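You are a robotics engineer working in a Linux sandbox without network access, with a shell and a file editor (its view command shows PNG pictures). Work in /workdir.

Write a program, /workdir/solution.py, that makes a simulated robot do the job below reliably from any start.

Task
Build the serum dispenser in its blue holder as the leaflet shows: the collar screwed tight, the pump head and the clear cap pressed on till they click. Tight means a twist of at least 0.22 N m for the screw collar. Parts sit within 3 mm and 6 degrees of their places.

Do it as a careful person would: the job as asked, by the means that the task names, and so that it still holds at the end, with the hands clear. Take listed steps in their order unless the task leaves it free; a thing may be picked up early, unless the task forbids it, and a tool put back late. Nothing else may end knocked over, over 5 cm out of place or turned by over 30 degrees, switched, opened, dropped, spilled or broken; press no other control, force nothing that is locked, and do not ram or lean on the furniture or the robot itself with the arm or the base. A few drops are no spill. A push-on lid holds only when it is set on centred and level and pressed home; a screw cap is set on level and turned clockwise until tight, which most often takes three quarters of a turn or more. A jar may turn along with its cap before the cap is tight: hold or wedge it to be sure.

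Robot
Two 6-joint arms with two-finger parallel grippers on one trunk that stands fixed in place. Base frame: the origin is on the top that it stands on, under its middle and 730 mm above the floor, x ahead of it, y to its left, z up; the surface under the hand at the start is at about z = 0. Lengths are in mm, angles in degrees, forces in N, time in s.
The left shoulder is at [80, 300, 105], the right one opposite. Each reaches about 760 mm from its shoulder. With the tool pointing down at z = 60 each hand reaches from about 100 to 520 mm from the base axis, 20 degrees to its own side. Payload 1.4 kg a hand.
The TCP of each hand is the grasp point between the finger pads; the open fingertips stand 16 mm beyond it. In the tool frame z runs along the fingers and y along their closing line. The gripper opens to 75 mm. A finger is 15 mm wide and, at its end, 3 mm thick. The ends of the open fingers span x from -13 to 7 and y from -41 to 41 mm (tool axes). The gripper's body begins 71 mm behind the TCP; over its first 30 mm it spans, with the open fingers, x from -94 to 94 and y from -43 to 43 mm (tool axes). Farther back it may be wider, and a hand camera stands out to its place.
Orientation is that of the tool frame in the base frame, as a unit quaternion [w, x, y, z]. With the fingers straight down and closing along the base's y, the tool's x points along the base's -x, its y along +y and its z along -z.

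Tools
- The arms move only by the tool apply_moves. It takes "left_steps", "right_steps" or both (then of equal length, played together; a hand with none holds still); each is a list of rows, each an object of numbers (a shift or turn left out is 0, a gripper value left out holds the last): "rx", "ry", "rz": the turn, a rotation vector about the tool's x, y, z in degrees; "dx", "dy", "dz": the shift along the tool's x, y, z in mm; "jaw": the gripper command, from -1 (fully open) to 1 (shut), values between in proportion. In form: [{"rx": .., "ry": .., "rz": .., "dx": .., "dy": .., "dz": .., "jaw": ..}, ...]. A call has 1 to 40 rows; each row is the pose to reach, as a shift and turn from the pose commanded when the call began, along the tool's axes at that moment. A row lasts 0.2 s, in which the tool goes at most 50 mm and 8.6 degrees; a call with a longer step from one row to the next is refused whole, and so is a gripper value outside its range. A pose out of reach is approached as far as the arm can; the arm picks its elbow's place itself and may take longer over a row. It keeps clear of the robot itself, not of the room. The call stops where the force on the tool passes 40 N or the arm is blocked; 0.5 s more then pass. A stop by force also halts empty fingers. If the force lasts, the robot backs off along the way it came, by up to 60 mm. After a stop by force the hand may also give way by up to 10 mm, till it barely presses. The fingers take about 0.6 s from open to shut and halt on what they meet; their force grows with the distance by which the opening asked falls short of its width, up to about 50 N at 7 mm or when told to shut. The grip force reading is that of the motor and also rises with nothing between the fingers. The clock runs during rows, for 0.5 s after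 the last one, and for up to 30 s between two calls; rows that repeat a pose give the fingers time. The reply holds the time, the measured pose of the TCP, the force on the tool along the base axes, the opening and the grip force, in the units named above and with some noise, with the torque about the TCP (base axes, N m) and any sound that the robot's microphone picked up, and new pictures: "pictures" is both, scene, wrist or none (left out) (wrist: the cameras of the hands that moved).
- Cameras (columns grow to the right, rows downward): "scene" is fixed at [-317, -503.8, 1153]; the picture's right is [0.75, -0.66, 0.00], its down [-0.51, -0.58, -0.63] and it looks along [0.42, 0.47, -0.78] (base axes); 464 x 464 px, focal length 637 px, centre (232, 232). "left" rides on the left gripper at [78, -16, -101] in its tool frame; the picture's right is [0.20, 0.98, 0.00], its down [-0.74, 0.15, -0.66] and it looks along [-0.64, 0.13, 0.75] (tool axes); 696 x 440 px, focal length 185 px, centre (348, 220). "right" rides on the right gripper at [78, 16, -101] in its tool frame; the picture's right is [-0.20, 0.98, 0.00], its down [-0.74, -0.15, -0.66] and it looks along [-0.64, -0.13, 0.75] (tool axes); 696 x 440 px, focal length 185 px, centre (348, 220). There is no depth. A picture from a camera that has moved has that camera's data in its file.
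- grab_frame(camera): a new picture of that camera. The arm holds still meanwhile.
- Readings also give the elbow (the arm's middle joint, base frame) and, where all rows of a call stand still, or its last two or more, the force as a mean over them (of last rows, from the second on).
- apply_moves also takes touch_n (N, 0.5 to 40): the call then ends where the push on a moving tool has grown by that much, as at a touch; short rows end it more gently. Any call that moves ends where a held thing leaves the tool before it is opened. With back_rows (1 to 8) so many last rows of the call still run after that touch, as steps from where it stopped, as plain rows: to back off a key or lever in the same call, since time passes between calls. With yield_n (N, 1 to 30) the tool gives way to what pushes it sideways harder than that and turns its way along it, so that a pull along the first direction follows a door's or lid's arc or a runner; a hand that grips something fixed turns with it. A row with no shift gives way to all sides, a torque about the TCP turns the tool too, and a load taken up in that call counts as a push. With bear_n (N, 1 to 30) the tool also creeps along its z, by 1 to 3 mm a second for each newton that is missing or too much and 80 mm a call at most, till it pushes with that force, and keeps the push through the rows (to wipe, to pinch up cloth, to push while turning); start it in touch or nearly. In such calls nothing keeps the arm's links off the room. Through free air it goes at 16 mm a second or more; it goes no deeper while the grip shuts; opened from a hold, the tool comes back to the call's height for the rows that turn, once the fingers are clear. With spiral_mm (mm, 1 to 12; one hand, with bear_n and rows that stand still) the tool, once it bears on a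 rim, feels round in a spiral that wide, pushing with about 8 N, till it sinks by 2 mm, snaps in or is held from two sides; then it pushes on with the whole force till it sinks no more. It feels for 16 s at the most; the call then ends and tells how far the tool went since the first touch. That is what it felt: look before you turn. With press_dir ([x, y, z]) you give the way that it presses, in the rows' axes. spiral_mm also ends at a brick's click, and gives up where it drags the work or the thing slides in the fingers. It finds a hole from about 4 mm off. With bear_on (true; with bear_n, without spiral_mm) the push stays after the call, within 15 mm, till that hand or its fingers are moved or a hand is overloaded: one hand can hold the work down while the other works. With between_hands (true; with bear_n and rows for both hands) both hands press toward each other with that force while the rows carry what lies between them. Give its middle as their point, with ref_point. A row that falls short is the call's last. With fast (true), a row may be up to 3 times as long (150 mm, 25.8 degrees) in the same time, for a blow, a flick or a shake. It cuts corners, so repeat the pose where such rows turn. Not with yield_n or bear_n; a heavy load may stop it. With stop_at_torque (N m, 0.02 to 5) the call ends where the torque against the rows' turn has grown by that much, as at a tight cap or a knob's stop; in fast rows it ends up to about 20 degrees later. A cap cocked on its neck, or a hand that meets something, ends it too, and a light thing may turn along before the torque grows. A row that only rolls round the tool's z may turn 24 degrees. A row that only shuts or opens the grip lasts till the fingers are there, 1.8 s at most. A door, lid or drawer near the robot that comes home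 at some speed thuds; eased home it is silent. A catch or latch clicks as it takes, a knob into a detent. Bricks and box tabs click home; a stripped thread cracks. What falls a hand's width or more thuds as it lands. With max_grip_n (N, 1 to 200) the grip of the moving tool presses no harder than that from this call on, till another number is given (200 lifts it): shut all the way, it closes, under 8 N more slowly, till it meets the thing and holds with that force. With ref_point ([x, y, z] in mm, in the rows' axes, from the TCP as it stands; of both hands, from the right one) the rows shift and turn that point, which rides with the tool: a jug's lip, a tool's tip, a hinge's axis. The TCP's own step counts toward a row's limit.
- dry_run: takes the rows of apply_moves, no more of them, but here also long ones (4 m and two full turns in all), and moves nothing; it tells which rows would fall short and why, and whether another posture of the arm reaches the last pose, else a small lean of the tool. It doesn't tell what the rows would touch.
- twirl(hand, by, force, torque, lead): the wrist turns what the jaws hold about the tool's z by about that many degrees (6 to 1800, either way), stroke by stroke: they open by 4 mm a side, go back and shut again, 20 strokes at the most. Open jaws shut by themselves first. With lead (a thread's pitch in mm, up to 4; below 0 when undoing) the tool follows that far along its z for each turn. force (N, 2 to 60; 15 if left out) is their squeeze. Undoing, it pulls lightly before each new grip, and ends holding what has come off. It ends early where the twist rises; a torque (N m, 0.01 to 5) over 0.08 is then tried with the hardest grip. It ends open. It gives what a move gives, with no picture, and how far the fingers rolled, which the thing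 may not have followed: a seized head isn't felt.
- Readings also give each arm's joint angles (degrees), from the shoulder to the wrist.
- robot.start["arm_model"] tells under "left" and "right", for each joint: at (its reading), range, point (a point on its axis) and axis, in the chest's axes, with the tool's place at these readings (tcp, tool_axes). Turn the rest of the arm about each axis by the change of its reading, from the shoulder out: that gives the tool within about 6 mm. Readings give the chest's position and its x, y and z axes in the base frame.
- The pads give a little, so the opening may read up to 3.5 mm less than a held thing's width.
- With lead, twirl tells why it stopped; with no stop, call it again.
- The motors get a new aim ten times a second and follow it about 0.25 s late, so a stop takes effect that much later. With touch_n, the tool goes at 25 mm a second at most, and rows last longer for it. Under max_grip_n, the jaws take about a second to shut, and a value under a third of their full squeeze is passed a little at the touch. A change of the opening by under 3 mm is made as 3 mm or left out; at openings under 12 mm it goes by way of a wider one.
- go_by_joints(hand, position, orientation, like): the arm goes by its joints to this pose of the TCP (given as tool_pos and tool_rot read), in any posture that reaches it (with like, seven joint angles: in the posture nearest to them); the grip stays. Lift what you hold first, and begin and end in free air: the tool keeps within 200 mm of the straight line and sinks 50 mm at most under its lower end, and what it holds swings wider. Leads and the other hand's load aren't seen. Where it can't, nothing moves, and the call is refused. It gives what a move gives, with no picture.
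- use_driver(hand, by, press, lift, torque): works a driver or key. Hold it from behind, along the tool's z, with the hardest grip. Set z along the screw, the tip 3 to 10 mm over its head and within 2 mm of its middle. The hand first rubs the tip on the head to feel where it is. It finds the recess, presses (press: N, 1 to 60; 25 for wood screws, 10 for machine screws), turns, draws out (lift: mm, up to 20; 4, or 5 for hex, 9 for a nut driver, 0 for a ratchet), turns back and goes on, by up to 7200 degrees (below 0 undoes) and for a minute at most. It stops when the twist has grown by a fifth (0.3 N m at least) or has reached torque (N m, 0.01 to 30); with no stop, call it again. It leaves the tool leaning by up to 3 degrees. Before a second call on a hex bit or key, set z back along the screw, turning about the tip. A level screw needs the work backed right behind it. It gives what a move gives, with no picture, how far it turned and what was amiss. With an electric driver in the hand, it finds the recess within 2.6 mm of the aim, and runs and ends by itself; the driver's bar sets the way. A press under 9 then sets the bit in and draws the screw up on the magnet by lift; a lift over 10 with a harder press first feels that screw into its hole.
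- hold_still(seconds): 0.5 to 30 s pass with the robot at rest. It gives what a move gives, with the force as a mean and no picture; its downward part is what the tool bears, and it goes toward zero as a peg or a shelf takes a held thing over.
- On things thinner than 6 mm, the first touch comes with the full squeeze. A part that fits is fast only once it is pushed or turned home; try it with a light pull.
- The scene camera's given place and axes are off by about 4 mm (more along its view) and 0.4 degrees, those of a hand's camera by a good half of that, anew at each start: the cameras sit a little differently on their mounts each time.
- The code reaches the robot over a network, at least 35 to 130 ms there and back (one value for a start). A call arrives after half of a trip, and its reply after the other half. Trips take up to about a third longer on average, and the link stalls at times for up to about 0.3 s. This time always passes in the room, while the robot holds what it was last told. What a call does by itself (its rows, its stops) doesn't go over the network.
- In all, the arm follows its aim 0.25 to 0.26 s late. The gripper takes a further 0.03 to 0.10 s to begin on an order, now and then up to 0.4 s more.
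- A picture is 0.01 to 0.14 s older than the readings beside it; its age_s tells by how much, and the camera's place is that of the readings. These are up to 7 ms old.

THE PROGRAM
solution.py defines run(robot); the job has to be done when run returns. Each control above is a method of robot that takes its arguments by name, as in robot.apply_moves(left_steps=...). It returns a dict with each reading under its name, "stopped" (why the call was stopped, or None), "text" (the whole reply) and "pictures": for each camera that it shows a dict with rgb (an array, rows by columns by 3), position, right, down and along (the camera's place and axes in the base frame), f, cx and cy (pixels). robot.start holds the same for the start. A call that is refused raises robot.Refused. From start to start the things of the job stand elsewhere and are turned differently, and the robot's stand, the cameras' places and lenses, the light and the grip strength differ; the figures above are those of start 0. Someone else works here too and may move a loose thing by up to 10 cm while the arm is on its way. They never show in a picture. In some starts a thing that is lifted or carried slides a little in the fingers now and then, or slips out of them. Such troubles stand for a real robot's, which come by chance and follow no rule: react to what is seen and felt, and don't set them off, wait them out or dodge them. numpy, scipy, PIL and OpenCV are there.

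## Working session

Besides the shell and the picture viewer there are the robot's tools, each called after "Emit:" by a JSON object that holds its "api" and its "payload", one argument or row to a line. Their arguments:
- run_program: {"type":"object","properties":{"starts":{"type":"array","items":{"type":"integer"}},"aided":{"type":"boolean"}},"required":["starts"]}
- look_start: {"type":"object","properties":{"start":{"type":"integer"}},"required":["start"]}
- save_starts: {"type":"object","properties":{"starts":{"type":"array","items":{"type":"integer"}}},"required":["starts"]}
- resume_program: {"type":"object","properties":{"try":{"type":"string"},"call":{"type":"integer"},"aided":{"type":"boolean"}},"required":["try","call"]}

Start 0 reads:
t: 0.0
left_tool_pos: [398.1, 296.6, 117.1]
left_tool_rot: [-0.01, 0.001, 1.0, -0.002]
left_contact_force: [0.3, -0.1, 0.4]
left_ft_torque: [-0.03, -0.01, -0.01]
left_gripper_width: 75.0
left_grasp_force: 0.1
left_joint angles: [0.4, 25.9, 0.0, 74.7, 80.6, 89.8, 0.4]
left_elbow: [195.0, 299.1, 343.0]
right_tool_pos: [303.5, -297.3, 125.5]
right_tool_rot: [-0.018, 0.0, 1.0, 0.002]
right_contact_force: [0.3, 1.0, 0.6]
right_ft_torque: [0.0, -0.01, 0.01]
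right_gripper_width: 75.0
right_grasp_force: 0.1
right_joint angles: [0.5, 5.2, 0.0, 99.5, 77.4, 89.8, 0.4]
right_elbow: [104.1, -300.0, 367.9]
chest position: [-0.1, 0.1, 105.0]
chest axes: [[1.0, 0.0, 0.0], [0.0, 1.0, 0.0], [0.0, 0.0, 1.0]]
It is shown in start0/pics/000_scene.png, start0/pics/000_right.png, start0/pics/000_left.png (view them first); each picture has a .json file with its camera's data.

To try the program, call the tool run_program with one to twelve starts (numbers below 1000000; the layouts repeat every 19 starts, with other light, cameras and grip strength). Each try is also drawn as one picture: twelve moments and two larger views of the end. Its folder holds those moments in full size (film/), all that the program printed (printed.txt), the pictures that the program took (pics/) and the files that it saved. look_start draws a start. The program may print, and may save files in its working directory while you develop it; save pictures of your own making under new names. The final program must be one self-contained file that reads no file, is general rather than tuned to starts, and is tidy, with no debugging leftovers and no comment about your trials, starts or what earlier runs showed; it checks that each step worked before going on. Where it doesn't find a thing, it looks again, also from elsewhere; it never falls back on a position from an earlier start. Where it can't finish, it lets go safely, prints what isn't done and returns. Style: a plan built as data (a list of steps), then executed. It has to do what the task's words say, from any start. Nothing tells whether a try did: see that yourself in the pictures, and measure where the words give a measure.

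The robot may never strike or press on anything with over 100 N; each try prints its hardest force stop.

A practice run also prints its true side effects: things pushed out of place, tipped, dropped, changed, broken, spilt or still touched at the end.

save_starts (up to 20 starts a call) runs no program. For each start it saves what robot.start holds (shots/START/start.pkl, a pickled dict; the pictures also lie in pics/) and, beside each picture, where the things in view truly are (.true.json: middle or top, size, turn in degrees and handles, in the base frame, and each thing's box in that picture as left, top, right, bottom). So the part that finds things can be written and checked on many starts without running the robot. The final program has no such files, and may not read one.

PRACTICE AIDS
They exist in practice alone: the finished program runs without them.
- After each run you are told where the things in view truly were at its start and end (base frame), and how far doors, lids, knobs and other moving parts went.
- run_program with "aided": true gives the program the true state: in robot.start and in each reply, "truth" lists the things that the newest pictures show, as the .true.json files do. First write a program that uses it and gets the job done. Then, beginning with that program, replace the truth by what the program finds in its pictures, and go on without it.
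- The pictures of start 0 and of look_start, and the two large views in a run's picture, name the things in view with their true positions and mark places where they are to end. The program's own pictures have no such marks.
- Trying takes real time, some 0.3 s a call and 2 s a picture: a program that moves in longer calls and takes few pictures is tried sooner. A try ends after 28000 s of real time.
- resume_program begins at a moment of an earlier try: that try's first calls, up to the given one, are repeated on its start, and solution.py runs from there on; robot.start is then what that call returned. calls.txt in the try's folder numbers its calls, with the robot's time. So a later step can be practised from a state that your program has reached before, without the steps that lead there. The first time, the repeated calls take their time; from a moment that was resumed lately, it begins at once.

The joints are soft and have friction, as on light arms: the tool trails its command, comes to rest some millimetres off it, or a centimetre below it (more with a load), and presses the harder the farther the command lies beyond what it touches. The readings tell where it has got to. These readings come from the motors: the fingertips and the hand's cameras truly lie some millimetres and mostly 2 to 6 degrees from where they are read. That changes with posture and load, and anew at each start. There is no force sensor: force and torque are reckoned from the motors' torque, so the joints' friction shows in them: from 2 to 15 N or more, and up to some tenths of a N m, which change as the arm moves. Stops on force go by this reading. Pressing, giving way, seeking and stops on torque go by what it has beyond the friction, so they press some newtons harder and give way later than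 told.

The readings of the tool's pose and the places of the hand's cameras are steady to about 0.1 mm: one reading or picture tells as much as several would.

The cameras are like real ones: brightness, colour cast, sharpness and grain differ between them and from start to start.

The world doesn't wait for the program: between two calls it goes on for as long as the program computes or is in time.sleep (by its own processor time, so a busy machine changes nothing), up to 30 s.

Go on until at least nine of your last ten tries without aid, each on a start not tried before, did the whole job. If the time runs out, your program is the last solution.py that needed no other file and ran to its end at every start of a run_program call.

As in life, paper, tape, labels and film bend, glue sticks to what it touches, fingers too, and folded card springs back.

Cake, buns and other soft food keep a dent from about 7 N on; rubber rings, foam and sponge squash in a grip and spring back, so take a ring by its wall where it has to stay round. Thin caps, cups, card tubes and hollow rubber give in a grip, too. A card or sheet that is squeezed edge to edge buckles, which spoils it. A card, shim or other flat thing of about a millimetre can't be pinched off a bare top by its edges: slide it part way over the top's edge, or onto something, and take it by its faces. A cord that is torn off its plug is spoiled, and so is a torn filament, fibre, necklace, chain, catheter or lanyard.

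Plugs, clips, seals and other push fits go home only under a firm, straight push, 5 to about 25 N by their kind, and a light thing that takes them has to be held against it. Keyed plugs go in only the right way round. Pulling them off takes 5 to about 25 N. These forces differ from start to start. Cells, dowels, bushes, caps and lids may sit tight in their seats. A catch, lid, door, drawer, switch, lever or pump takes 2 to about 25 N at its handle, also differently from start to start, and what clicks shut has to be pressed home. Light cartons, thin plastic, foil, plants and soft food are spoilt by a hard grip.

```bash
cd /workdir; ls -laR . | head -60; cat start0/pics/*.json; nproc; free -g; python3 -c "import cv2, scipy, numpy; print(cv2.__version__, scipy.__version__, numpy.__version__)"
```

```text
.:
total 16
drwxr-xr-x  4 agent agent 4096 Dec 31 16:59 .
drwxr-xr-x 22 root  root  4096 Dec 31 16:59 ..
drwxr-xr-x  2 agent agent 4096 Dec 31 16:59 pics
drwxr-xr-x  3 agent agent 4096 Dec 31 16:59 start0

./pics:
total 8
drwxr-xr-x 2 agent agent 4096 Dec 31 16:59 .
drwxr-xr-x 4 agent agent 4096 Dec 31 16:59 ..

./start0:
total 12
drwxr-xr-x 3 agent agent 4096 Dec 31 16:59 .
drwxr-xr-x 4 agent agent 4096 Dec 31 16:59 ..
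drwxr-xr-x 2 agent agent 4096 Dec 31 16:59 pics

./start0/pics:
total 1240
drwxr-xr-x 2 agent agent   4096 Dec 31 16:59 .
drwxr-xr-x 3 agent agent   4096 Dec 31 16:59 ..
-rw-r--r-- 1 agent agent    195 Jan  1  1970 000_left.json
-rw-r--r-- 1 agent agent 465650 Jan  1  1970 000_left.png
-rw-r--r-- 1 agent agent    198 Jan  1  1970 000_right.json
-rw-r--r-- 1 agent agent 476808 Jan  1  1970 000_right.png
-rw-r--r-- 1 agent agent    198 Jan  1  1970 000_scene.json
-rw-r--r-- 1 agent agent 299768 Jan  1  1970 000_scene.png
{"position": [321.5, 281.1, 219.7], "right": [-0.2009, 0.9796, 0.0022], "down": [0.7525, 0.1529, 0.6406], "along": [0.6273, 0.1304, -0.7678], "f": 185.2, "cx": 348.0, "cy": 220.0, "age_s": 0.086}{"position": [228.6, -281.6, 228.8], "right": [0.2034, 0.9791, -0.0021], "down": [0.7613, -0.1568, 0.6291], "along": [0.6156, -0.1295, -0.7773], "f": 185.2, "cx": 348.0, "cy": 220.0, "age_s": 0.093}{"position": [-317.0, -503.8, 1153.0], "right": [0.7525, -0.6586, 0.0], "down": [-0.5113, -0.5842, -0.6303], "along": [0.4151, 0.4743, -0.7764], "f": 637.4, "cx": 232.0, "cy": 232.0, "age_s": 0.069}2
               total        used        free      shared  buff/cache   available
Mem:               3           0           3           0           0           3
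Swap:              0           0           0
4.12.0 1.16.1 2.3.5
```

View /workdir/start0/pics/000_scene.png

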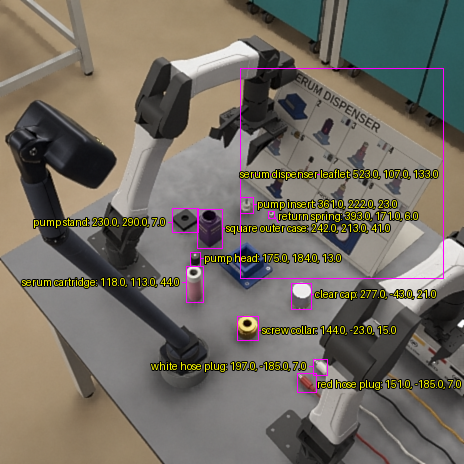

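View /workdir/start0/pics/000_right.png

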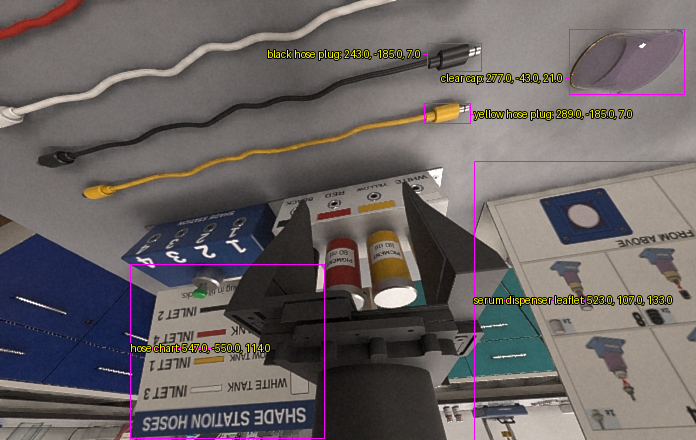

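View /workdir/start0/pics/000_left.png

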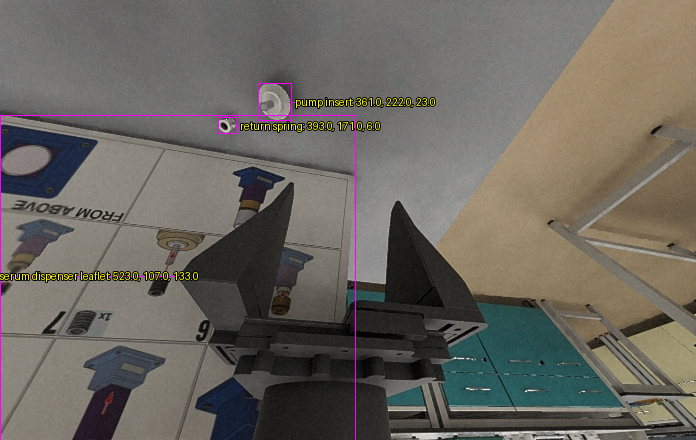

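Emit:
{"api": "save_starts", "payload": {
  "starts": [0,1,2,3,4,5,6,7,8,9,10,11,12,13,14,15,16,17,18]
}}

```text
shots/0: start.pkl, pics/000_scene.true.json, pics/000_right.true.json, pics/000_left.true.json
shots/1: start.pkl, pics/000_scene.true.json, pics/000_right.true.json, pics/000_left.true.json
shots/2: start.pkl, pics/000_scene.true.json, pics/000_right.true.json, pics/000_left.true.json
shots/3: start.pkl, pics/000_scene.true.json, pics/000_right.true.json, pics/000_left.true.json
shots/4: start.pkl, pics/000_scene.true.json, pics/000_right.true.json, pics/000_left.true.json
shots/5: start.pkl, pics/000_scene.true.json, pics/000_right.true.json, pics/000_left.true.json
shots/6: start.pkl, pics/000_scene.true.json, pics/000_right.true.json, pics/000_left.true.json
shots/7: start.pkl, pics/000_scene.true.json, pics/000_right.true.json, pics/000_left.true.json
shots/8: start.pkl, pics/000_scene.true.json, pics/000_right.true.json, pics/000_left.true.json
shots/9: start.pkl, pics/000_scene.true.json, pics/000_right.true.json, pics/000_left.true.json
shots/10: start.pkl, pics/000_scene.true.json, pics/000_right.true.json, pics/000_left.true.json
shots/11: start.pkl, pics/000_scene.true.json, pics/000_right.true.json, pics/000_left.true.json
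shots/12: start.pkl, pics/000_scene.true.json, pics/000_right.true.json, pics/000_left.true.json
shots/13: start.pkl, pics/000_scene.true.json, pics/000_right.true.json, pics/000_left.true.json
shots/14: start.pkl, pics/000_scene.true.json, pics/000_right.true.json, pics/000_left.true.json
shots/15: start.pkl, pics/000_scene.true.json, pics/000_right.true.json, pics/000_left.true.json
shots/16: start.pkl, pics/000_scene.true.json, pics/000_right.true.json, pics/000_left.true.json
shots/17: start.pkl, pics/000_scene.true.json, pics/000_right.true.json, pics/000_left.true.json
shots/18: start.pkl, pics/000_scene.true.json, pics/000_right.true.json, pics/000_left.true.json
```

Emit:
{"api": "look_start", "payload": {
  "start": 1
}}

```text
t: 0.0
left_tool_pos: [396.7, 296.8, 109.6]
left_tool_rot: [-0.012, 0.0, 1.0, -0.002]
left_contact_force: [-0.5, 0.0, -0.3]
left_ft_torque: [-0.01, 0.0, -0.01]
left_gripper_width: 75.0
left_grasp_force: 0.0
left_joint angles: [0.4, 25.7, 0.0, 76.7, 79.0, 89.8, 0.4]
left_elbow: [195.1, 299.0, 343.0]
right_tool_pos: [387.9, -220.5, 117.5]
right_tool_rot: [-0.018, 0.003, 1.0, -0.002]
right_contact_force: [-0.2, 0.1, 0.1]
right_ft_torque: [0.03, -0.01, 0.01]
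right_gripper_width: 75.0
right_grasp_force: 0.1
right_joint angles: [11.9, 26.4, 0.0, 74.0, 81.8, 89.9, 12.3]
right_elbow: [193.9, -271.9, 342.1]
chest position: [-0.1, 0.1, 105.0]
chest axes: [[1.0, 0.0, 0.0], [0.0, 1.0, 0.0], [0.0, 0.0, 1.0]]
pictures: runs/002_start1/pics/000_scene.png, runs/002_start1/pics/000_right.png, runs/002_start1/pics/000_left.png
```

```bash
cd /workdir; cat shots/0/pics/000_scene.true.json; echo; python3 -c "
import pickle
d=pickle.load(open('shots/0/start.pkl','rb'))
for k,v in d.items():
    if k!='pictures': print(k, ':', v)
for k,v in d['pictures'].items(): print(k,{a:(b.shape if a=='rgb' else b) for a,b in v.items()})
"; ls shots/0/pics
```

```text
{"time_s": 0.0, "things": [{"name": "square outer case", "centre": [242.0, 213.0, 41.0], "size": [40.0, 40.0, 82.0], "yaw": -89.0, "tilt": 0, "foot_top_z": [0.0, 82.0], "box": [197, 209, 222, 248]}, {"name": "serum cartridge", "centre": [118.0, 113.0, 44.0], "size": [30.0, 30.0, 88.0], "yaw": 7.0, "tilt": 0, "foot_top_z": [0.0, 88.0], "box": [186, 266, 203, 302]}, {"name": "pump insert", "centre": [361.0, 222.0, 23.0], "size": [29.0, 29.0, 46.0], "yaw": 62.0, "tilt": 0, "foot_top_z": [0.0, 46.0], "box": [240, 197, 253, 213]}, {"name": "return spring", "centre": [393.0, 171.0, 6.0], "size": [12.0, 12.0, 12.0], "yaw": -150.0, "tilt": 0, "foot_top_z": [0.0, 12.0], "box": [268, 211, 274, 218]}, {"name": "screw collar", "centre": [144.0, -23.0, 15.0], "size": [42.0, 42.0, 31.0], "yaw": -16.0, "tilt": 0, "foot_top_z": [0.0, 31.0], "box": [237, 316, 258, 340]}, {"name": "pump head", "centre": [175.0, 184.0, 13.0], "size": [22.0, 22.0, 25.0], "yaw": 78.0, "tilt": 0, "foot_top_z": [0.0, 25.0], "box": [190, 252, 200, 266]}, {"name": "clear cap", "centre": [277.0, -43.0, 21.0], "size": [40.0, 40.0, 42.0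], "yaw": 34.0, "tilt": 0, "foot_top_z": [0.0, 42.0], "box": [291, 283, 311, 309]}, {"name": "yellow hose plug", "centre": [289.0, -185.0, 7.0], "size": [15.0, 15.0, 45.0], "yaw": 180.0, "tilt": 90, "foot_top_z": [-1.0, 16.0]}, {"name": "black hose plug", "centre": [243.0, -185.0, 7.0], "size": [15.0, 15.0, 45.0], "yaw": 180.0, "tilt": 90, "foot_top_z": [-1.0, 16.0]}, {"name": "white hose plug", "centre": [197.0, -185.0, 7.0], "size": [15.0, 15.0, 45.0], "yaw": 180.0, "tilt": 90, "foot_top_z": [-1.0, 16.0], "box": [313, 359, 327, 375]}, {"name": "pump stand", "centre": [230.0, 290.0, 7.0], "size": [44.0, 44.0, 14.0], "yaw": -90.0, "tilt": 0, "foot_top_z": [0.0, 14.0], "box": [172, 208, 198, 232]}, {"name": "red hose plug", "centre": [151.0, -185.0, 7.0], "size": [15.0, 15.0, 45.0], "yaw": 180.0, "tilt": 90, "foot_top_z": [-1.0, 16.0], "box": [297, 373, 316, 392]}, {"name": "serum dispenser leaflet", "centre": [523.0, 107.0, 133.0], "size": [420.0, 193.0, 265.0], "yaw": -89.0, "tilt": 0, "foot_top_z": [0.0, 265.0], "box": [240, 68, 443, 278]}, {"name": "hose chart", "centre": [547.0, -550.0, 114.0], "size": [300.0, 145.0, 227.0], "yaw": -90.0, "tilt": 0, "foot_top_z": [0.0, 227.0]}]}
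stopped : None
text : t: 0.0
left_tool_pos: [398.1, 296.6, 117.1]
left_tool_rot: [-0.01, 0.001, 1.0, -0.002]
left_contact_force: [0.3, -0.1, 0.4]
left_ft_torque: [-0.03, -0.01, -0.01]
left_gripper_width: 75.0
left_grasp_force: 0.1
left_joint angles: [0.4, 25.9, 0.0, 74.7, 80.6, 89.8, 0.4]
left_elbow: [195.0, 299.1, 343.0]
right_tool_pos: [303.5, -297.3, 125.5]
right_tool_rot: [-0.018, 0.0, 1.0, 0.002]
right_contact_force: [0.3, 1.0, 0.6]
right_ft_torque: [0.0, -0.01, 0.01]
right_gripper_width: 75.0
right_grasp_force: 0.1
right_joint angles: [0.5, 5.2, 0.0, 99.5, 77.4, 89.8, 0.4]
right_elbow: [104.1, -300.0, 367.9]
chest position: [-0.1, 0.1, 105.0]
chest axes: [[1.0, 0.0, 0.0], [0.0, 1.0, 0.0], [0.0, 0.0, 1.0]]
t : 0.0
left_tool_pos : [398.1, 296.6, 117.1]
left_tool_rot : [-0.01, 0.001, 1.0, -0.002]
left_contact_force : [0.3, -0.1, 0.4]
left_ft_torque : [-0.03, -0.01, -0.01]
left_gripper_width : 75.0
left_grasp_force : 0.1
left_joint angles : [0.4, 25.9, 0.0, 74.7, 80.6, 89.8, 0.4]
left_elbow : [195.0, 299.1, 343.0]
right_tool_pos : [303.5, -297.3, 125.5]
right_tool_rot : [-0.018, 0.0, 1.0, 0.002]
right_contact_force : [0.3, 1.0, 0.6]
right_ft_torque : [0.0, -0.01, 0.01]
right_gripper_width : 75.0
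right_grasp_force : 0.1
right_joint angles : [0.5, 5.2, 0.0, 99.5, 77.4, 89.8, 0.4]
right_elbow : [104.1, -300.0, 367.9]
chest position : [-0.1, 0.1, 105.0]
chest axes : [[1.0, 0.0, 0.0], [0.0, 1.0, 0.0], [0.0, 0.0, 1.0]]
arm_model : {'left': {'at': [0.43, 25.88, 0.0, 74.71, 80.59, 89.78, 0.35], 'range': [[-148.0, 173.0], [-88.0, 118.0], [0.0, 0.0], [2.0, 175.0], [-88.0, 88.0], [2.0, 178.0], [-118.0, 118.0]], 'point': [[60.0, 300.0, -40.9], [80.0, 299.8, 0.0], [80.0, 299.8, 0.0], [195.2, 299.0, 237.6], [447.1, 297.1, 251.5], [485.0, 296.8, 176.7], [444.8, 297.0, 142.2]], 'axis': [[0.0, 0.0, -1.0], [0.0075, 1.0, 0.0], [0.0, 0.0, 0.0], [0.0075, 1.0, 0.0], [0.0075, 1.0, 0.0], [0.9998, -0.0075, -0.0205], [0.0206, 0.0037, 0.9998]], 'slides': [False, False, False, False, False, False, False], 'tcp': [398.1, 296.6, 12.2], 'tool_axes': [[-0.9998, 0.0013, 0.0206], [0.0013, 1.0, -0.0037], [-0.0206, -0.0037, -0.9998]]}, 'right': {'at': [0.46, 5.15, 0.0, 99.46, 77.39, 89.77, 0.45], 'range': [[-148.0, 173.0], [-88.0, 118.0], [0.0, 0.0], [2.0, 175.0], [-88.0, 88.0], [2.0, 178.0], [-118.0, 118.0]], 'point': [[60.0, -300.0, -40.9], [80.0, -299.8, 0.0], [80.0, -299.8, 0.0], [103.7, -299.6, 263.0], [355.9, -297.6, 259.2], [392.8, -297.3, 183.9], [352.1, -297.5, 150.0]], 'axis': [[0.0, 0.0, 1.0], [-0.008, 1.0, 0.0], [0.0, 0.0, 0.0], [-0.008, 1.0, 0.0], [-0.008, 1.0, 0.0], [-0.9994, -0.008, 0.0349], [-0.0349, 0.0037, -0.9994]], 'slides': [False, False, False, False, False, False, False], 'tcp': [303.6, -297.1, 20.6], 'tool_axes': [[-0.9994, -0.0002, 0.0349], [0.0, 1.0, 0.0037], [-0.0349, 0.0037, -0.9994]]}}
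scene {'position': array([-317. , -503.8, 1153. ]), 'right': array([ 0.7525, -0.6586,  0.    ]), 'down': array([-0.5113, -0.5842, -0.6303]), 'along': array([ 0.4151,  0.4743, -0.7764]), 'f': 637.4, 'cx': 232.0, 'cy': 232.0, 'age_s': 0.069, 'rgb': (464, 464, 3)}
right {'position': array([ 228.6, -281.6,  228.8]), 'right': array([ 0.2034,  0.9791, -0.0021]), 'down': array([ 0.7613, -0.1568,  0.6291]), 'along': array([ 0.6156, -0.1295, -0.7773]), 'f': 185.2, 'cx': 348.0, 'cy': 220.0, 'age_s': 0.093, 'rgb': (440, 696, 3)}
left {'position': array([321.5, 281.1, 219.7]), 'right': array([-0.2009,  0.9796,  0.0022]), 'down': array([0.7525, 0.1529, 0.6406]), 'along': array([ 0.6273,  0.1304, -0.7678]), 'f': 185.2, 'cx': 348.0, 'cy': 220.0, 'age_s': 0.086, 'rgb': (440, 696, 3)}
000_left.json
000_left.png
000_left.true.json
000_right.json
000_right.png
000_right.true.json
000_scene.json
000_scene.png
000_scene.true.json
```

View /workdir/runs/002_start1/pics/000_scene.png

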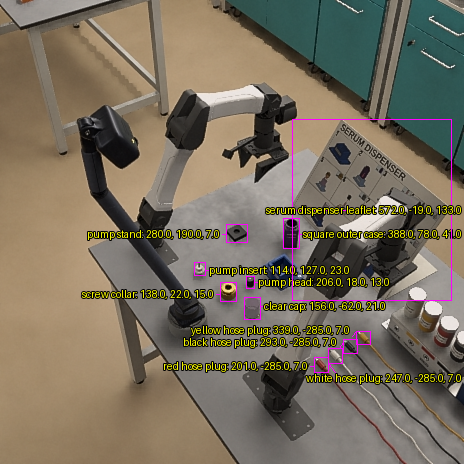

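```bash
cd /workdir; mkdir -p dev; cat > dev/lay.py <<'E'
import json,pickle,numpy as np
for s in range(19):
    T={}
    for c in ['scene','left','right']:
        for t in json.load(open(f'shots/{s}/pics/000_{c}.true.json'))['things']:
            T.setdefault(t['name'],t)
            if 'box' in t: T[t['name']].setdefault('seen',[]).append(c[0])
    d=pickle.load(open(f'shots/{s}/start.pkl','rb'))
    print('---',s,'L',d['left_tool_pos'],'R',d['right_tool_pos'],'cam',d['pictures']['scene']['position'],d['pictures']['scene']['f'],d['pictures']['left']['f'],d['pictures']['right']['f'])
    for n,t in T.items():
        if 'hose' in n and 'red' not in n: continue
        print('   ',n,t['centre'],t['size'],t['yaw'],t['tilt'],''.join(t.get('seen',[])))
E
python3 dev/lay.py
```

```text
--- 0 L [398.1, 296.6, 117.1] R [303.5, -297.3, 125.5] cam [-317.  -503.8 1153. ] 637.4 185.2 185.2
    square outer case [242.0, 213.0, 41.0] [40.0, 40.0, 82.0] -89.0 0 s
    serum cartridge [118.0, 113.0, 44.0] [30.0, 30.0, 88.0] 7.0 0 s
    pump insert [361.0, 222.0, 23.0] [29.0, 29.0, 46.0] 62.0 0 sl
    return spring [393.0, 171.0, 6.0] [12.0, 12.0, 12.0] -150.0 0 sl
    screw collar [144.0, -23.0, 15.0] [42.0, 42.0, 31.0] -16.0 0 s
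    pump head [175.0, 184.0, 13.0] [22.0, 22.0, 25.0] 78.0 0 s
    clear cap [277.0, -43.0, 21.0] [40.0, 40.0, 42.0] 34.0 0 sr
    pump stand [230.0, 290.0, 7.0] [44.0, 44.0, 14.0] -90.0 0 s
    red hose plug [151.0, -185.0, 7.0] [15.0, 15.0, 45.0] 180.0 90 s
    serum dispenser leaflet [523.0, 107.0, 133.0] [420.0, 193.0, 265.0] -89.0 0 slr
--- 1 L [396.7, 296.8, 109.6] R [387.9, -220.5, 117.5] cam [-440.2 -852.1 1348.3] 637.4 185.2 185.2
    square outer case [388.0, 78.0, 41.0] [40.0, 40.0, 82.0] 54.0 0 slr
    serum cartridge [410.0, -61.0, 44.0] [30.0, 30.0, 88.0] 174.0 0 r
    pump insert [114.0, 127.0, 23.0] [29.0, 29.0, 46.0] -38.0 0 s
    return spring [430.0, 8.0, 6.0] [12.0, 12.0, 12.0] -123.0 0 r
    screw collar [138.0, 22.0, 15.0] [42.0, 42.0, 31.0] 52.0 0 s
    pump head [206.0, 18.0, 13.0] [22.0, 22.0, 25.0] 125.0 0 s
    clear cap [156.0, -62.0, 21.0] [40.0, 40.0, 42.0] -29.0 0 s
    pump stand [280.0, 190.0, 7.0] [44.0, 44.0, 14.0] -90.0 0 sl
    red hose plug [201.0, -285.0, 7.0] [15.0, 15.0, 45.0] 180.0 90 s
    serum dispenser leaflet [572.0, -19.0, 133.0] [420.0, 193.0, 265.0] -92.0 0 slr
--- 2 L [394.8, 296.3, 109.5] R [388.1, -220.6, 117.0] cam [-282.9  740.7  919.9] 637.4 185.2 185.2
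    square outer case [241.0, -112.0, 41.0] [40.0, 40.0, 82.0] 166.0 0 s
    serum cartridge [190.0, -7.0, 44.0] [30.0, 30.0, 88.0] -76.0 0 s
    pump insert [381.0, 175.0, 23.0] [29.0, 29.0, 46.0] -82.0 0 sl
    return spring [303.0, -111.0, 6.0] [12.0, 12.0, 12.0] -69.0 0 sr
    screw collar [398.0, -15.0, 15.0] [42.0, 42.0, 31.0] 21.0 0 slr
    pump head [348.0, -140.0, 13.0] [22.0, 22.0, 25.0] 169.0 0 sr
    clear cap [247.0, 119.0, 21.0] [40.0, 40.0, 42.0] -89.0 0 s
    pump stand [280.0, 190.0, 7.0] [44.0, 44.0, 14.0] -90.0 0 sl
    red hose plug [201.0, -285.0, 7.0] [15.0, 15.0, 45.0] 180.0 90 s
    serum dispenser leaflet [551.0, 76.0, 133.0] [420.0, 193.0, 265.0] -94.0 0 slr
--- 3 L [397.0, 297.0, 107.0] R [389.1, -220.1, 116.6] cam [-498.   756.1 1387.6] 637.4 185.2 185.2
    square outer case [319.0, 289.0, 41.0] [40.0, 40.0, 82.0] -23.0 0 sl
    serum cartridge [425.0, -31.0, 44.0] [30.0, 30.0, 88.0] -170.0 0 slr
    pump insert [378.0, 174.0, 23.0] [29.0, 29.0, 46.0] -101.0 0 l
    screw collar [224.0, 266.0, 15.0] [42.0, 42.0, 31.0] -8.0 0 s
    pump head [247.0, 134.0, 13.0] [22.0, 22.0, 25.0] 107.0 0 s
    clear cap [397.0, -161.0, 21.0] [40.0, 40.0, 42.0] -140.0 0 sr
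    pump stand [280.0, 190.0, 7.0] [44.0, 44.0, 14.0] -90.0 0 l
    red hose plug [201.0, -285.0, 7.0] [15.0, 15.0, 45.0] 180.0 90 s
    serum dispenser leaflet [578.0, -43.0, 133.0] [420.0, 193.0, 265.0] -91.0 0 slr
--- 4 L [398.4, 296.8, 115.6] R [306.3, -296.4, 121.4] cam [-109.9 -445.6  869.8] 637.4 185.2 185.2
    square outer case [144.0, 125.0, 41.0] [40.0, 40.0, 82.0] 175.0 0 s
    serum cartridge [179.0, -66.0, 44.0] [30.0, 30.0, 88.0] 44.0 0 s
    pump insert [205.0, 153.0, 23.0] [29.0, 29.0, 46.0] 52.0 0 s
    return spring [366.0, -188.0, 6.0] [12.0, 12.0, 12.0] -172.0 0 sr
    screw collar [304.0, 188.0, 15.0] [42.0, 42.0, 31.0] 122.0 0 sl
    pump head [83.0, 30.0, 13.0] [22.0, 22.0, 25.0] 59.0 0 s
    clear cap [247.0, -104.0, 21.0] [40.0, 40.0, 42.0] -164.0 0 sr
    pump stand [230.0, 240.0, 7.0] [44.0, 44.0, 14.0] -90.0 0 s
    serum dispenser leaflet [530.0, 128.0, 133.0] [420.0, 193.0, 265.0] -90.0 0 slr
--- 5 L [397.3, 296.5, 109.9] R [388.0, -220.0, 118.3] cam [-314.4  925.8 1393.2] 637.4 185.2 185.2
    square outer case [315.0, 245.0, 41.0] [40.0, 40.0, 82.0] -132.0 0 sl
    serum cartridge [212.0, -85.0, 44.0] [30.0, 30.0, 88.0] -160.0 0 s
    pump insert [127.0, -20.0, 23.0] [29.0, 29.0, 46.0] -95.0 0 s
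    return spring [338.0, -132.0, 6.0] [12.0, 12.0, 12.0] -29.0 0 r
    screw collar [201.0, 93.0, 15.0] [42.0, 42.0, 31.0] -9.0 0 s
    pump head [55.0, 56.0, 13.0] [22.0, 22.0, 25.0] -110.0 0 s
    clear cap [349.0, 101.0, 21.0] [40.0, 40.0, 42.0] -36.0 0 lr
    serum dispenser leaflet [511.0, 4.0, 133.0] [420.0, 193.0, 265.0] -88.0 0 slr
    red hose plug [151.0, -285.0, 7.0] [15.0, 15.0, 45.0] 180.0 90 s
--- 6 L [394.8, 297.1, 118.9] R [306.2, -297.5, 123.9] cam [-243.6 -335.9  864.4] 608.3 185.2 185.2
    square outer case [348.0, -3.0, 41.0] [40.0, 40.0, 82.0] 68.0 0 slr
    serum cartridge [73.0, 152.0, 44.0] [30.0, 30.0, 88.0] -86.0 0 s
    pump insert [97.0, 35.0, 23.0] [29.0, 29.0, 46.0] -124.0 0 s
    return spring [260.0, -50.0, 6.0] [12.0, 12.0, 12.0] 67.0 0 sr
    screw collar [199.0, -46.0, 15.0] [42.0, 42.0, 31.0] 129.0 0 s
    pump head [302.0, -95.0, 13.0] [22.0, 22.0, 25.0] -4.0 0 sr
    clear cap [198.0, 133.0, 21.0] [40.0, 40.0, 42.0] -86.0 0 s
    red hose plug [151.0, -235.0, 7.0] [15.0, 15.0, 45.0] 180.0 90 s
    pump stand [230.0, 240.0, 7.0] [44.0, 44.0, 14.0] -90.0 0 s
    serum dispenser leaflet [513.0, 64.0, 133.0] [420.0, 193.0, 265.0] -96.0 0 slr
--- 7 L [397.8, 296.5, 124.8] R [384.8, -220.7, 127.9] cam [-339.8 -402.   626.4] 637.4 185.2 185.2
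    square outer case [355.0, 355.0, 41.0] [40.0, 40.0, 82.0] -46.0 0 sl
    serum cartridge [164.0, 143.0, 44.0] [30.0, 30.0, 88.0] 137.0 0 s
    pump insert [240.0, -10.0, 23.0] [29.0, 29.0, 46.0] -77.0 0 s
    return spring [399.0, 25.0, 6.0] [12.0, 12.0, 12.0] 28.0 0 slr
    screw collar [254.0, -84.0, 15.0] [42.0, 42.0, 31.0] 179.0 0 s
    pump head [379.0, -98.0, 13.0] [22.0, 22.0, 25.0] 90.0 0 sr
    clear cap [148.0, -106.0, 21.0] [40.0, 40.0, 42.0] -32.0 0 s
    pump stand [280.0, 290.0, 7.0] [44.0, 44.0, 14.0] -90.0 0 sl
    serum dispenser leaflet [537.0, 126.0, 133.0] [420.0, 193.0, 265.0] -90.0 0 slr
    red hose plug [201.0, -185.0, 7.0] [15.0, 15.0, 45.0] 180.0 90 s
--- 8 L [397.3, 296.7, 119.9] R [385.5, -221.2, 128.1] cam [-429.7  848.3  790.4] 637.4 185.2 185.2
    square outer case [371.0, 305.0, 41.0] [40.0, 40.0, 82.0] -96.0 0 sl
    serum cartridge [102.0, 172.0, 44.0] [30.0, 30.0, 88.0] -171.0 0 s
    pump insert [280.0, 190.0, 23.0] [29.0, 29.0, 46.0] -126.0 0 s
    return spring [385.0, 222.0, 6.0] [12.0, 12.0, 12.0] 3.0 0 sl
    screw collar [241.0, -107.0, 15.0] [42.0, 42.0, 31.0] 168.0 0 s
    pump head [360.0, -48.0, 13.0] [22.0, 22.0, 25.0] 99.0 0 sr
    clear cap [123.0, 12.0, 21.0] [40.0, 40.0, 42.0] -11.0 0 s
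    pump stand [280.0, 290.0, 7.0] [44.0, 44.0, 14.0] -90.0 0 sl
    red hose plug [201.0, -185.0, 7.0] [15.0, 15.0, 45.0] 180.0 90 s
    serum dispenser leaflet [534.0, 49.0, 133.0] [420.0, 193.0, 265.0] -94.0 0 slr
--- 9 L [395.1, 296.8, 118.5] R [305.6, -297.0, 124.5] cam [-141.   400.6  841.2] 583.7 185.2 185.2
    square outer case [310.0, -29.0, 41.0] [40.0, 40.0, 82.0] 176.0 0 sr
    serum cartridge [333.0, 166.0, 44.0] [30.0, 30.0, 88.0] -136.0 0 sl
    pump insert [179.0, 164.0, 23.0] [29.0, 29.0, 46.0] 74.0 0 s
    return spring [73.0, -139.0, 6.0] [12.0, 12.0, 12.0] -57.0 0 s
    screw collar [202.0, -80.0, 15.0] [42.0, 42.0, 31.0] 35.0 0 s
    pump head [275.0, -89.0, 13.0] [22.0, 22.0, 25.0] 148.0 0 sr
    clear cap [167.0, 7.0, 21.0] [40.0, 40.0, 42.0] -4.0 0 s
    red hose plug [151.0, -235.0, 7.0] [15.0, 15.0, 45.0] 180.0 90 s
    pump stand [230.0, 240.0, 7.0] [44.0, 44.0, 14.0] -90.0 0 s
    serum dispenser leaflet [509.0, 0.0, 133.0] [420.0, 193.0, 265.0] -85.0 0 slr
--- 10 L [396.7, 297.2, 122.5] R [385.1, -221.3, 125.7] cam [-398.5 -354.5 1084.4] 637.4 185.2 185.2
    square outer case [199.0, -107.0, 41.0] [40.0, 40.0, 82.0] 136.0 0 s
    serum cartridge [382.0, 363.0, 44.0] [30.0, 30.0, 88.0] -68.0 0 sl
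    pump insert [390.0, 171.0, 23.0] [29.0, 29.0, 46.0] -65.0 0 sl
    return spring [288.0, 344.0, 6.0] [12.0, 12.0, 12.0] -133.0 0 sl
    screw collar [300.0, -120.0, 15.0] [42.0, 42.0, 31.0] -91.0 0 sr
    pump head [322.0, -56.0, 13.0] [22.0, 22.0, 25.0] 97.0 0 sr
    clear cap [254.0, -17.0, 21.0] [40.0, 40.0, 42.0] 52.0 0 s
    pump stand [280.0, 290.0, 7.0] [44.0, 44.0, 14.0] -90.0 0 sl
    serum dispenser leaflet [553.0, 141.0, 133.0] [420.0, 193.0, 265.0] -98.0 0 slr
    red hose plug [201.0, -185.0, 7.0] [15.0, 15.0, 45.0] 180.0 90 s
--- 11 L [397.3, 295.4, 117.8] R [397.5, -296.9, 117.7] cam [-216.8  817.1  835. ] 502.8 185.2 185.2
    square outer case [248.0, 250.0, 41.0] [40.0, 40.0, 82.0] 14.0 0 s
    serum cartridge [391.0, 341.0, 44.0] [30.0, 30.0, 88.0] -90.0 0 sl
    pump insert [313.0, 363.0, 23.0] [29.0, 29.0, 46.0] -12.0 0 sl
    return spring [136.0, 512.0, 6.0] [12.0, 12.0, 12.0] -73.0 0 s
    screw collar [123.0, 615.0, 15.0] [42.0, 42.0, 31.0] 116.0 0 s
    pump head [61.0, 516.0, 13.0] [22.0, 22.0, 25.0] 40.0 0 s
    clear cap [348.0, 524.0, 21.0] [40.0, 40.0, 42.0] 114.0 0 sl
    serum dispenser leaflet [529.0, 450.0, 133.0] [420.0, 193.0, 265.0] -90.0 0 sl
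    pump stand [230.0, 640.0, 7.0] [44.0, 44.0, 14.0] -90.0 0 s
--- 12 L [397.8, 296.3, 109.3] R [388.2, -220.6, 117.6] cam [-477.3 -835.7 1362.1] 637.4 185.2 185.2
    square outer case [169.0, 28.0, 41.0] [40.0, 40.0, 82.0] -47.0 0 s
    serum cartridge [234.0, -101.0, 44.0] [30.0, 30.0, 88.0] -44.0 0 s
    pump insert [220.0, 144.0, 23.0] [29.0, 29.0, 46.0] 88.0 0 s
    return spring [399.0, 12.0, 6.0] [12.0, 12.0, 12.0] 176.0 0 lr
    screw collar [427.0, -106.0, 15.0] [42.0, 42.0, 31.0] 78.0 0 r
    pump head [469.0, -203.0, 13.0] [22.0, 22.0, 25.0] 38.0 0 sr
    clear cap [356.0, 117.0, 21.0] [40.0, 40.0, 42.0] 174.0 0 sl
    pump stand [280.0, 190.0, 7.0] [44.0, 44.0, 14.0] -90.0 0 sl
    red hose plug [201.0, -285.0, 7.0] [15.0, 15.0, 45.0] 180.0 90 s
    serum dispenser leaflet [571.0, 53.0, 133.0] [420.0, 193.0, 265.0] -90.0 0 slr
--- 13 L [396.3, 296.4, 118.8] R [306.2, -296.9, 126.2] cam [   5.1   40.5 1037.4] 487.6 185.2 185.2
    square outer case [108.0, 167.0, 41.0] [40.0, 40.0, 82.0] -94.0 0 s
    serum cartridge [210.0, 207.0, 44.0] [30.0, 30.0, 88.0] 147.0 0 s
    pump insert [347.0, 135.0, 23.0] [29.0, 29.0, 46.0] -125.0 0 sl
    return spring [278.0, 271.0, 6.0] [12.0, 12.0, 12.0] 71.0 0 sl
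    screw collar [167.0, 8.0, 15.0] [42.0, 42.0, 31.0] -130.0 0 s
    pump head [352.0, 50.0, 13.0] [22.0, 22.0, 25.0] 31.0 0 slr
    clear cap [258.0, -18.0, 21.0] [40.0, 40.0, 42.0] 132.0 0 sr
    pump stand [230.0, 290.0, 7.0] [44.0, 44.0, 14.0] -90.0 0 s
    serum dispenser leaflet [510.0, 114.0, 133.0] [420.0, 193.0, 265.0] -92.0 0 slr
    red hose plug [151.0, -185.0, 7.0] [15.0, 15.0, 45.0] 180.0 90 s
--- 14 L [397.8, 296.9, 116.2] R [387.4, -220.5, 118.9] cam [ 80.9 243.1 978.7] 534.7 185.2 185.2
    square outer case [333.0, -105.0, 41.0] [40.0, 40.0, 82.0] 30.0 0 sr
    serum cartridge [235.0, 119.0, 44.0] [30.0, 30.0, 88.0] 92.0 0 s
    pump insert [371.0, 58.0, 23.0] [29.0, 29.0, 46.0] -145.0 0 slr
    return spring [189.0, -137.0, 6.0] [12.0, 12.0, 12.0] -132.0 0 s
    screw collar [146.0, 83.0, 15.0] [42.0, 42.0, 31.0] 112.0 0 s
    pump head [388.0, -41.0, 13.0] [22.0, 22.0, 25.0] -62.0 0 sr
    clear cap [439.0, 52.0, 21.0] [40.0, 40.0, 42.0] -161.0 0 slr
    pump stand [280.0, 190.0, 7.0] [44.0, 44.0, 14.0] -90.0 0 s
    red hose plug [201.0, -285.0, 7.0] [15.0, 15.0, 45.0] 180.0 90 s
    serum dispenser leaflet [579.0, 0.0, 133.0] [420.0, 193.0, 265.0] -90.0 0 slr
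--- 15 L [397.2, 296.7, 122.3] R [385.4, -221.1, 129.7] cam [-260.5 -474.4  610.2] 637.4 185.2 185.2
    square outer case [307.0, 227.0, 41.0] [40.0, 40.0, 82.0] 175.0 0 sl
    serum cartridge [114.0, 107.0, 44.0] [30.0, 30.0, 88.0] 76.0 0 s
    pump insert [234.0, 203.0, 23.0] [29.0, 29.0, 46.0] -179.0 0 s
    return spring [423.0, 104.0, 6.0] [12.0, 12.0, 12.0] 127.0 0 slr
    screw collar [416.0, 227.0, 15.0] [42.0, 42.0, 31.0] 163.0 0 sl
    pump head [259.0, -115.0, 13.0] [22.0, 22.0, 25.0] -124.0 0 s
    clear cap [193.0, 28.0, 21.0] [40.0, 40.0, 42.0] -130.0 0 s
    pump stand [280.0, 290.0, 7.0] [44.0, 44.0, 14.0] -90.0 0 sl
    red hose plug [201.0, -185.0, 7.0] [15.0, 15.0, 45.0] 180.0 90 s
    serum dispenser leaflet [571.0, 86.0, 133.0] [420.0, 193.0, 265.0] -93.0 0 slr
--- 16 L [398.9, 297.3, 114.8] R [385.1, -221.2, 126.3] cam [-640.8  680.6  737.1] 637.4 185.2 185.2
    square outer case [101.0, 144.0, 41.0] [40.0, 40.0, 82.0] -113.0 0 s
    serum cartridge [282.0, -18.0, 44.0] [30.0, 30.0, 88.0] -138.0 0 s
    pump insert [390.0, 22.0, 23.0] [29.0, 29.0, 46.0] -54.0 0 slr
    return spring [293.0, 225.0, 6.0] [12.0, 12.0, 12.0] 169.0 0 l
    screw collar [183.0, -58.0, 15.0] [42.0, 42.0, 31.0] 147.0 0 s
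    pump head [335.0, 185.0, 13.0] [22.0, 22.0, 25.0] -9.0 0 l
    clear cap [336.0, -111.0, 21.0] [40.0, 40.0, 42.0] -148.0 0 sr
    pump stand [280.0, 290.0, 7.0] [44.0, 44.0, 14.0] -90.0 0 sl
    red hose plug [201.0, -185.0, 7.0] [15.0, 15.0, 45.0] 180.0 90 s
    serum dispenser leaflet [554.0, 90.0, 133.0] [420.0, 193.0, 265.0] -84.0 0 slr
--- 17 L [398.9, 298.5, 120.9] R [388.9, -220.1, 122.1] cam [-220.6  498.7  818.4] 633.0 185.2 185.2
    square outer case [84.0, 158.0, 41.0] [40.0, 40.0, 82.0] -8.0 0 s
    serum cartridge [317.0, -137.0, 44.0] [30.0, 30.0, 88.0] -113.0 0 sr
    pump insert [375.0, 18.0, 23.0] [29.0, 29.0, 46.0] 106.0 0 slr
    return spring [162.0, 72.0, 6.0] [12.0, 12.0, 12.0] 174.0 0 s
    screw collar [182.0, -28.0, 15.0] [42.0, 42.0, 31.0] -149.0 0 s
    pump head [322.0, 135.0, 13.0] [22.0, 22.0, 25.0] -161.0 0 sl
    clear cap [405.0, 113.0, 21.0] [40.0, 40.0, 42.0] -56.0 0 lr
    pump stand [280.0, 190.0, 7.0] [44.0, 44.0, 14.0] -90.0 0 s
    red hose plug [201.0, -285.0, 7.0] [15.0, 15.0, 45.0] 180.0 90 s
    serum dispenser leaflet [575.0, -42.0, 133.0] [420.0, 193.0, 265.0] -92.0 0 slr
--- 18 L [188.4, 629.4, 108.6] R [398.3, -297.1, 117.6] cam [-234.  -610.3 1146.8] 592.8 185.2 185.2
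    square outer case [285.0, 153.0, 41.0] [40.0, 40.0, 82.0] 146.0 0 s
    serum cartridge [377.0, 90.0, 44.0] [30.0, 30.0, 88.0] 51.0 0 s
    pump insert [167.0, 463.0, 23.0] [29.0, 29.0, 46.0] -178.0 0 sl
    return spring [356.0, 204.0, 6.0] [12.0, 12.0, 12.0] 2.0 0 l
    screw collar [170.0, 380.0, 15.0] [42.0, 42.0, 31.0] 95.0 0 sl
    pump head [82.0, 152.0, 13.0] [22.0, 22.0, 25.0] 110.0 0 s
    clear cap [332.0, 415.0, 21.0] [40.0, 40.0, 42.0] -109.0 0 sl
    pump stand [280.0, 490.0, 7.0] [44.0, 44.0, 14.0] -90.0 0 sl
    red hose plug [201.0, 15.0, 7.0] [15.0, 15.0, 45.0] 180.0 90 s
```

```bash
cd /workdir; cat > dev/mont.py <<'E'
import pickle,numpy as np,cv2
ims=[]
for s in range(19):
    d=pickle.load(open(f'shots/{s}/start.pkl','rb'))
    im=d['pictures']['scene']['rgb'][:,:,::-1].copy()
    cv2.putText(im,str(s),(5,25),0,1,(0,255,255),2)
    ims.append(im)
ims.append(ims[0]*0)
for k in range(2):
    a=ims[k*10:k*10+10]+[ims[-1]]*2
    cv2.imwrite(f'dev/m{k}.png',np.vstack([np.hstack(a[i*4:i*4+4]) for i in range(3)]))
E
python3 dev/mont.py
```

```text
(no output)
```

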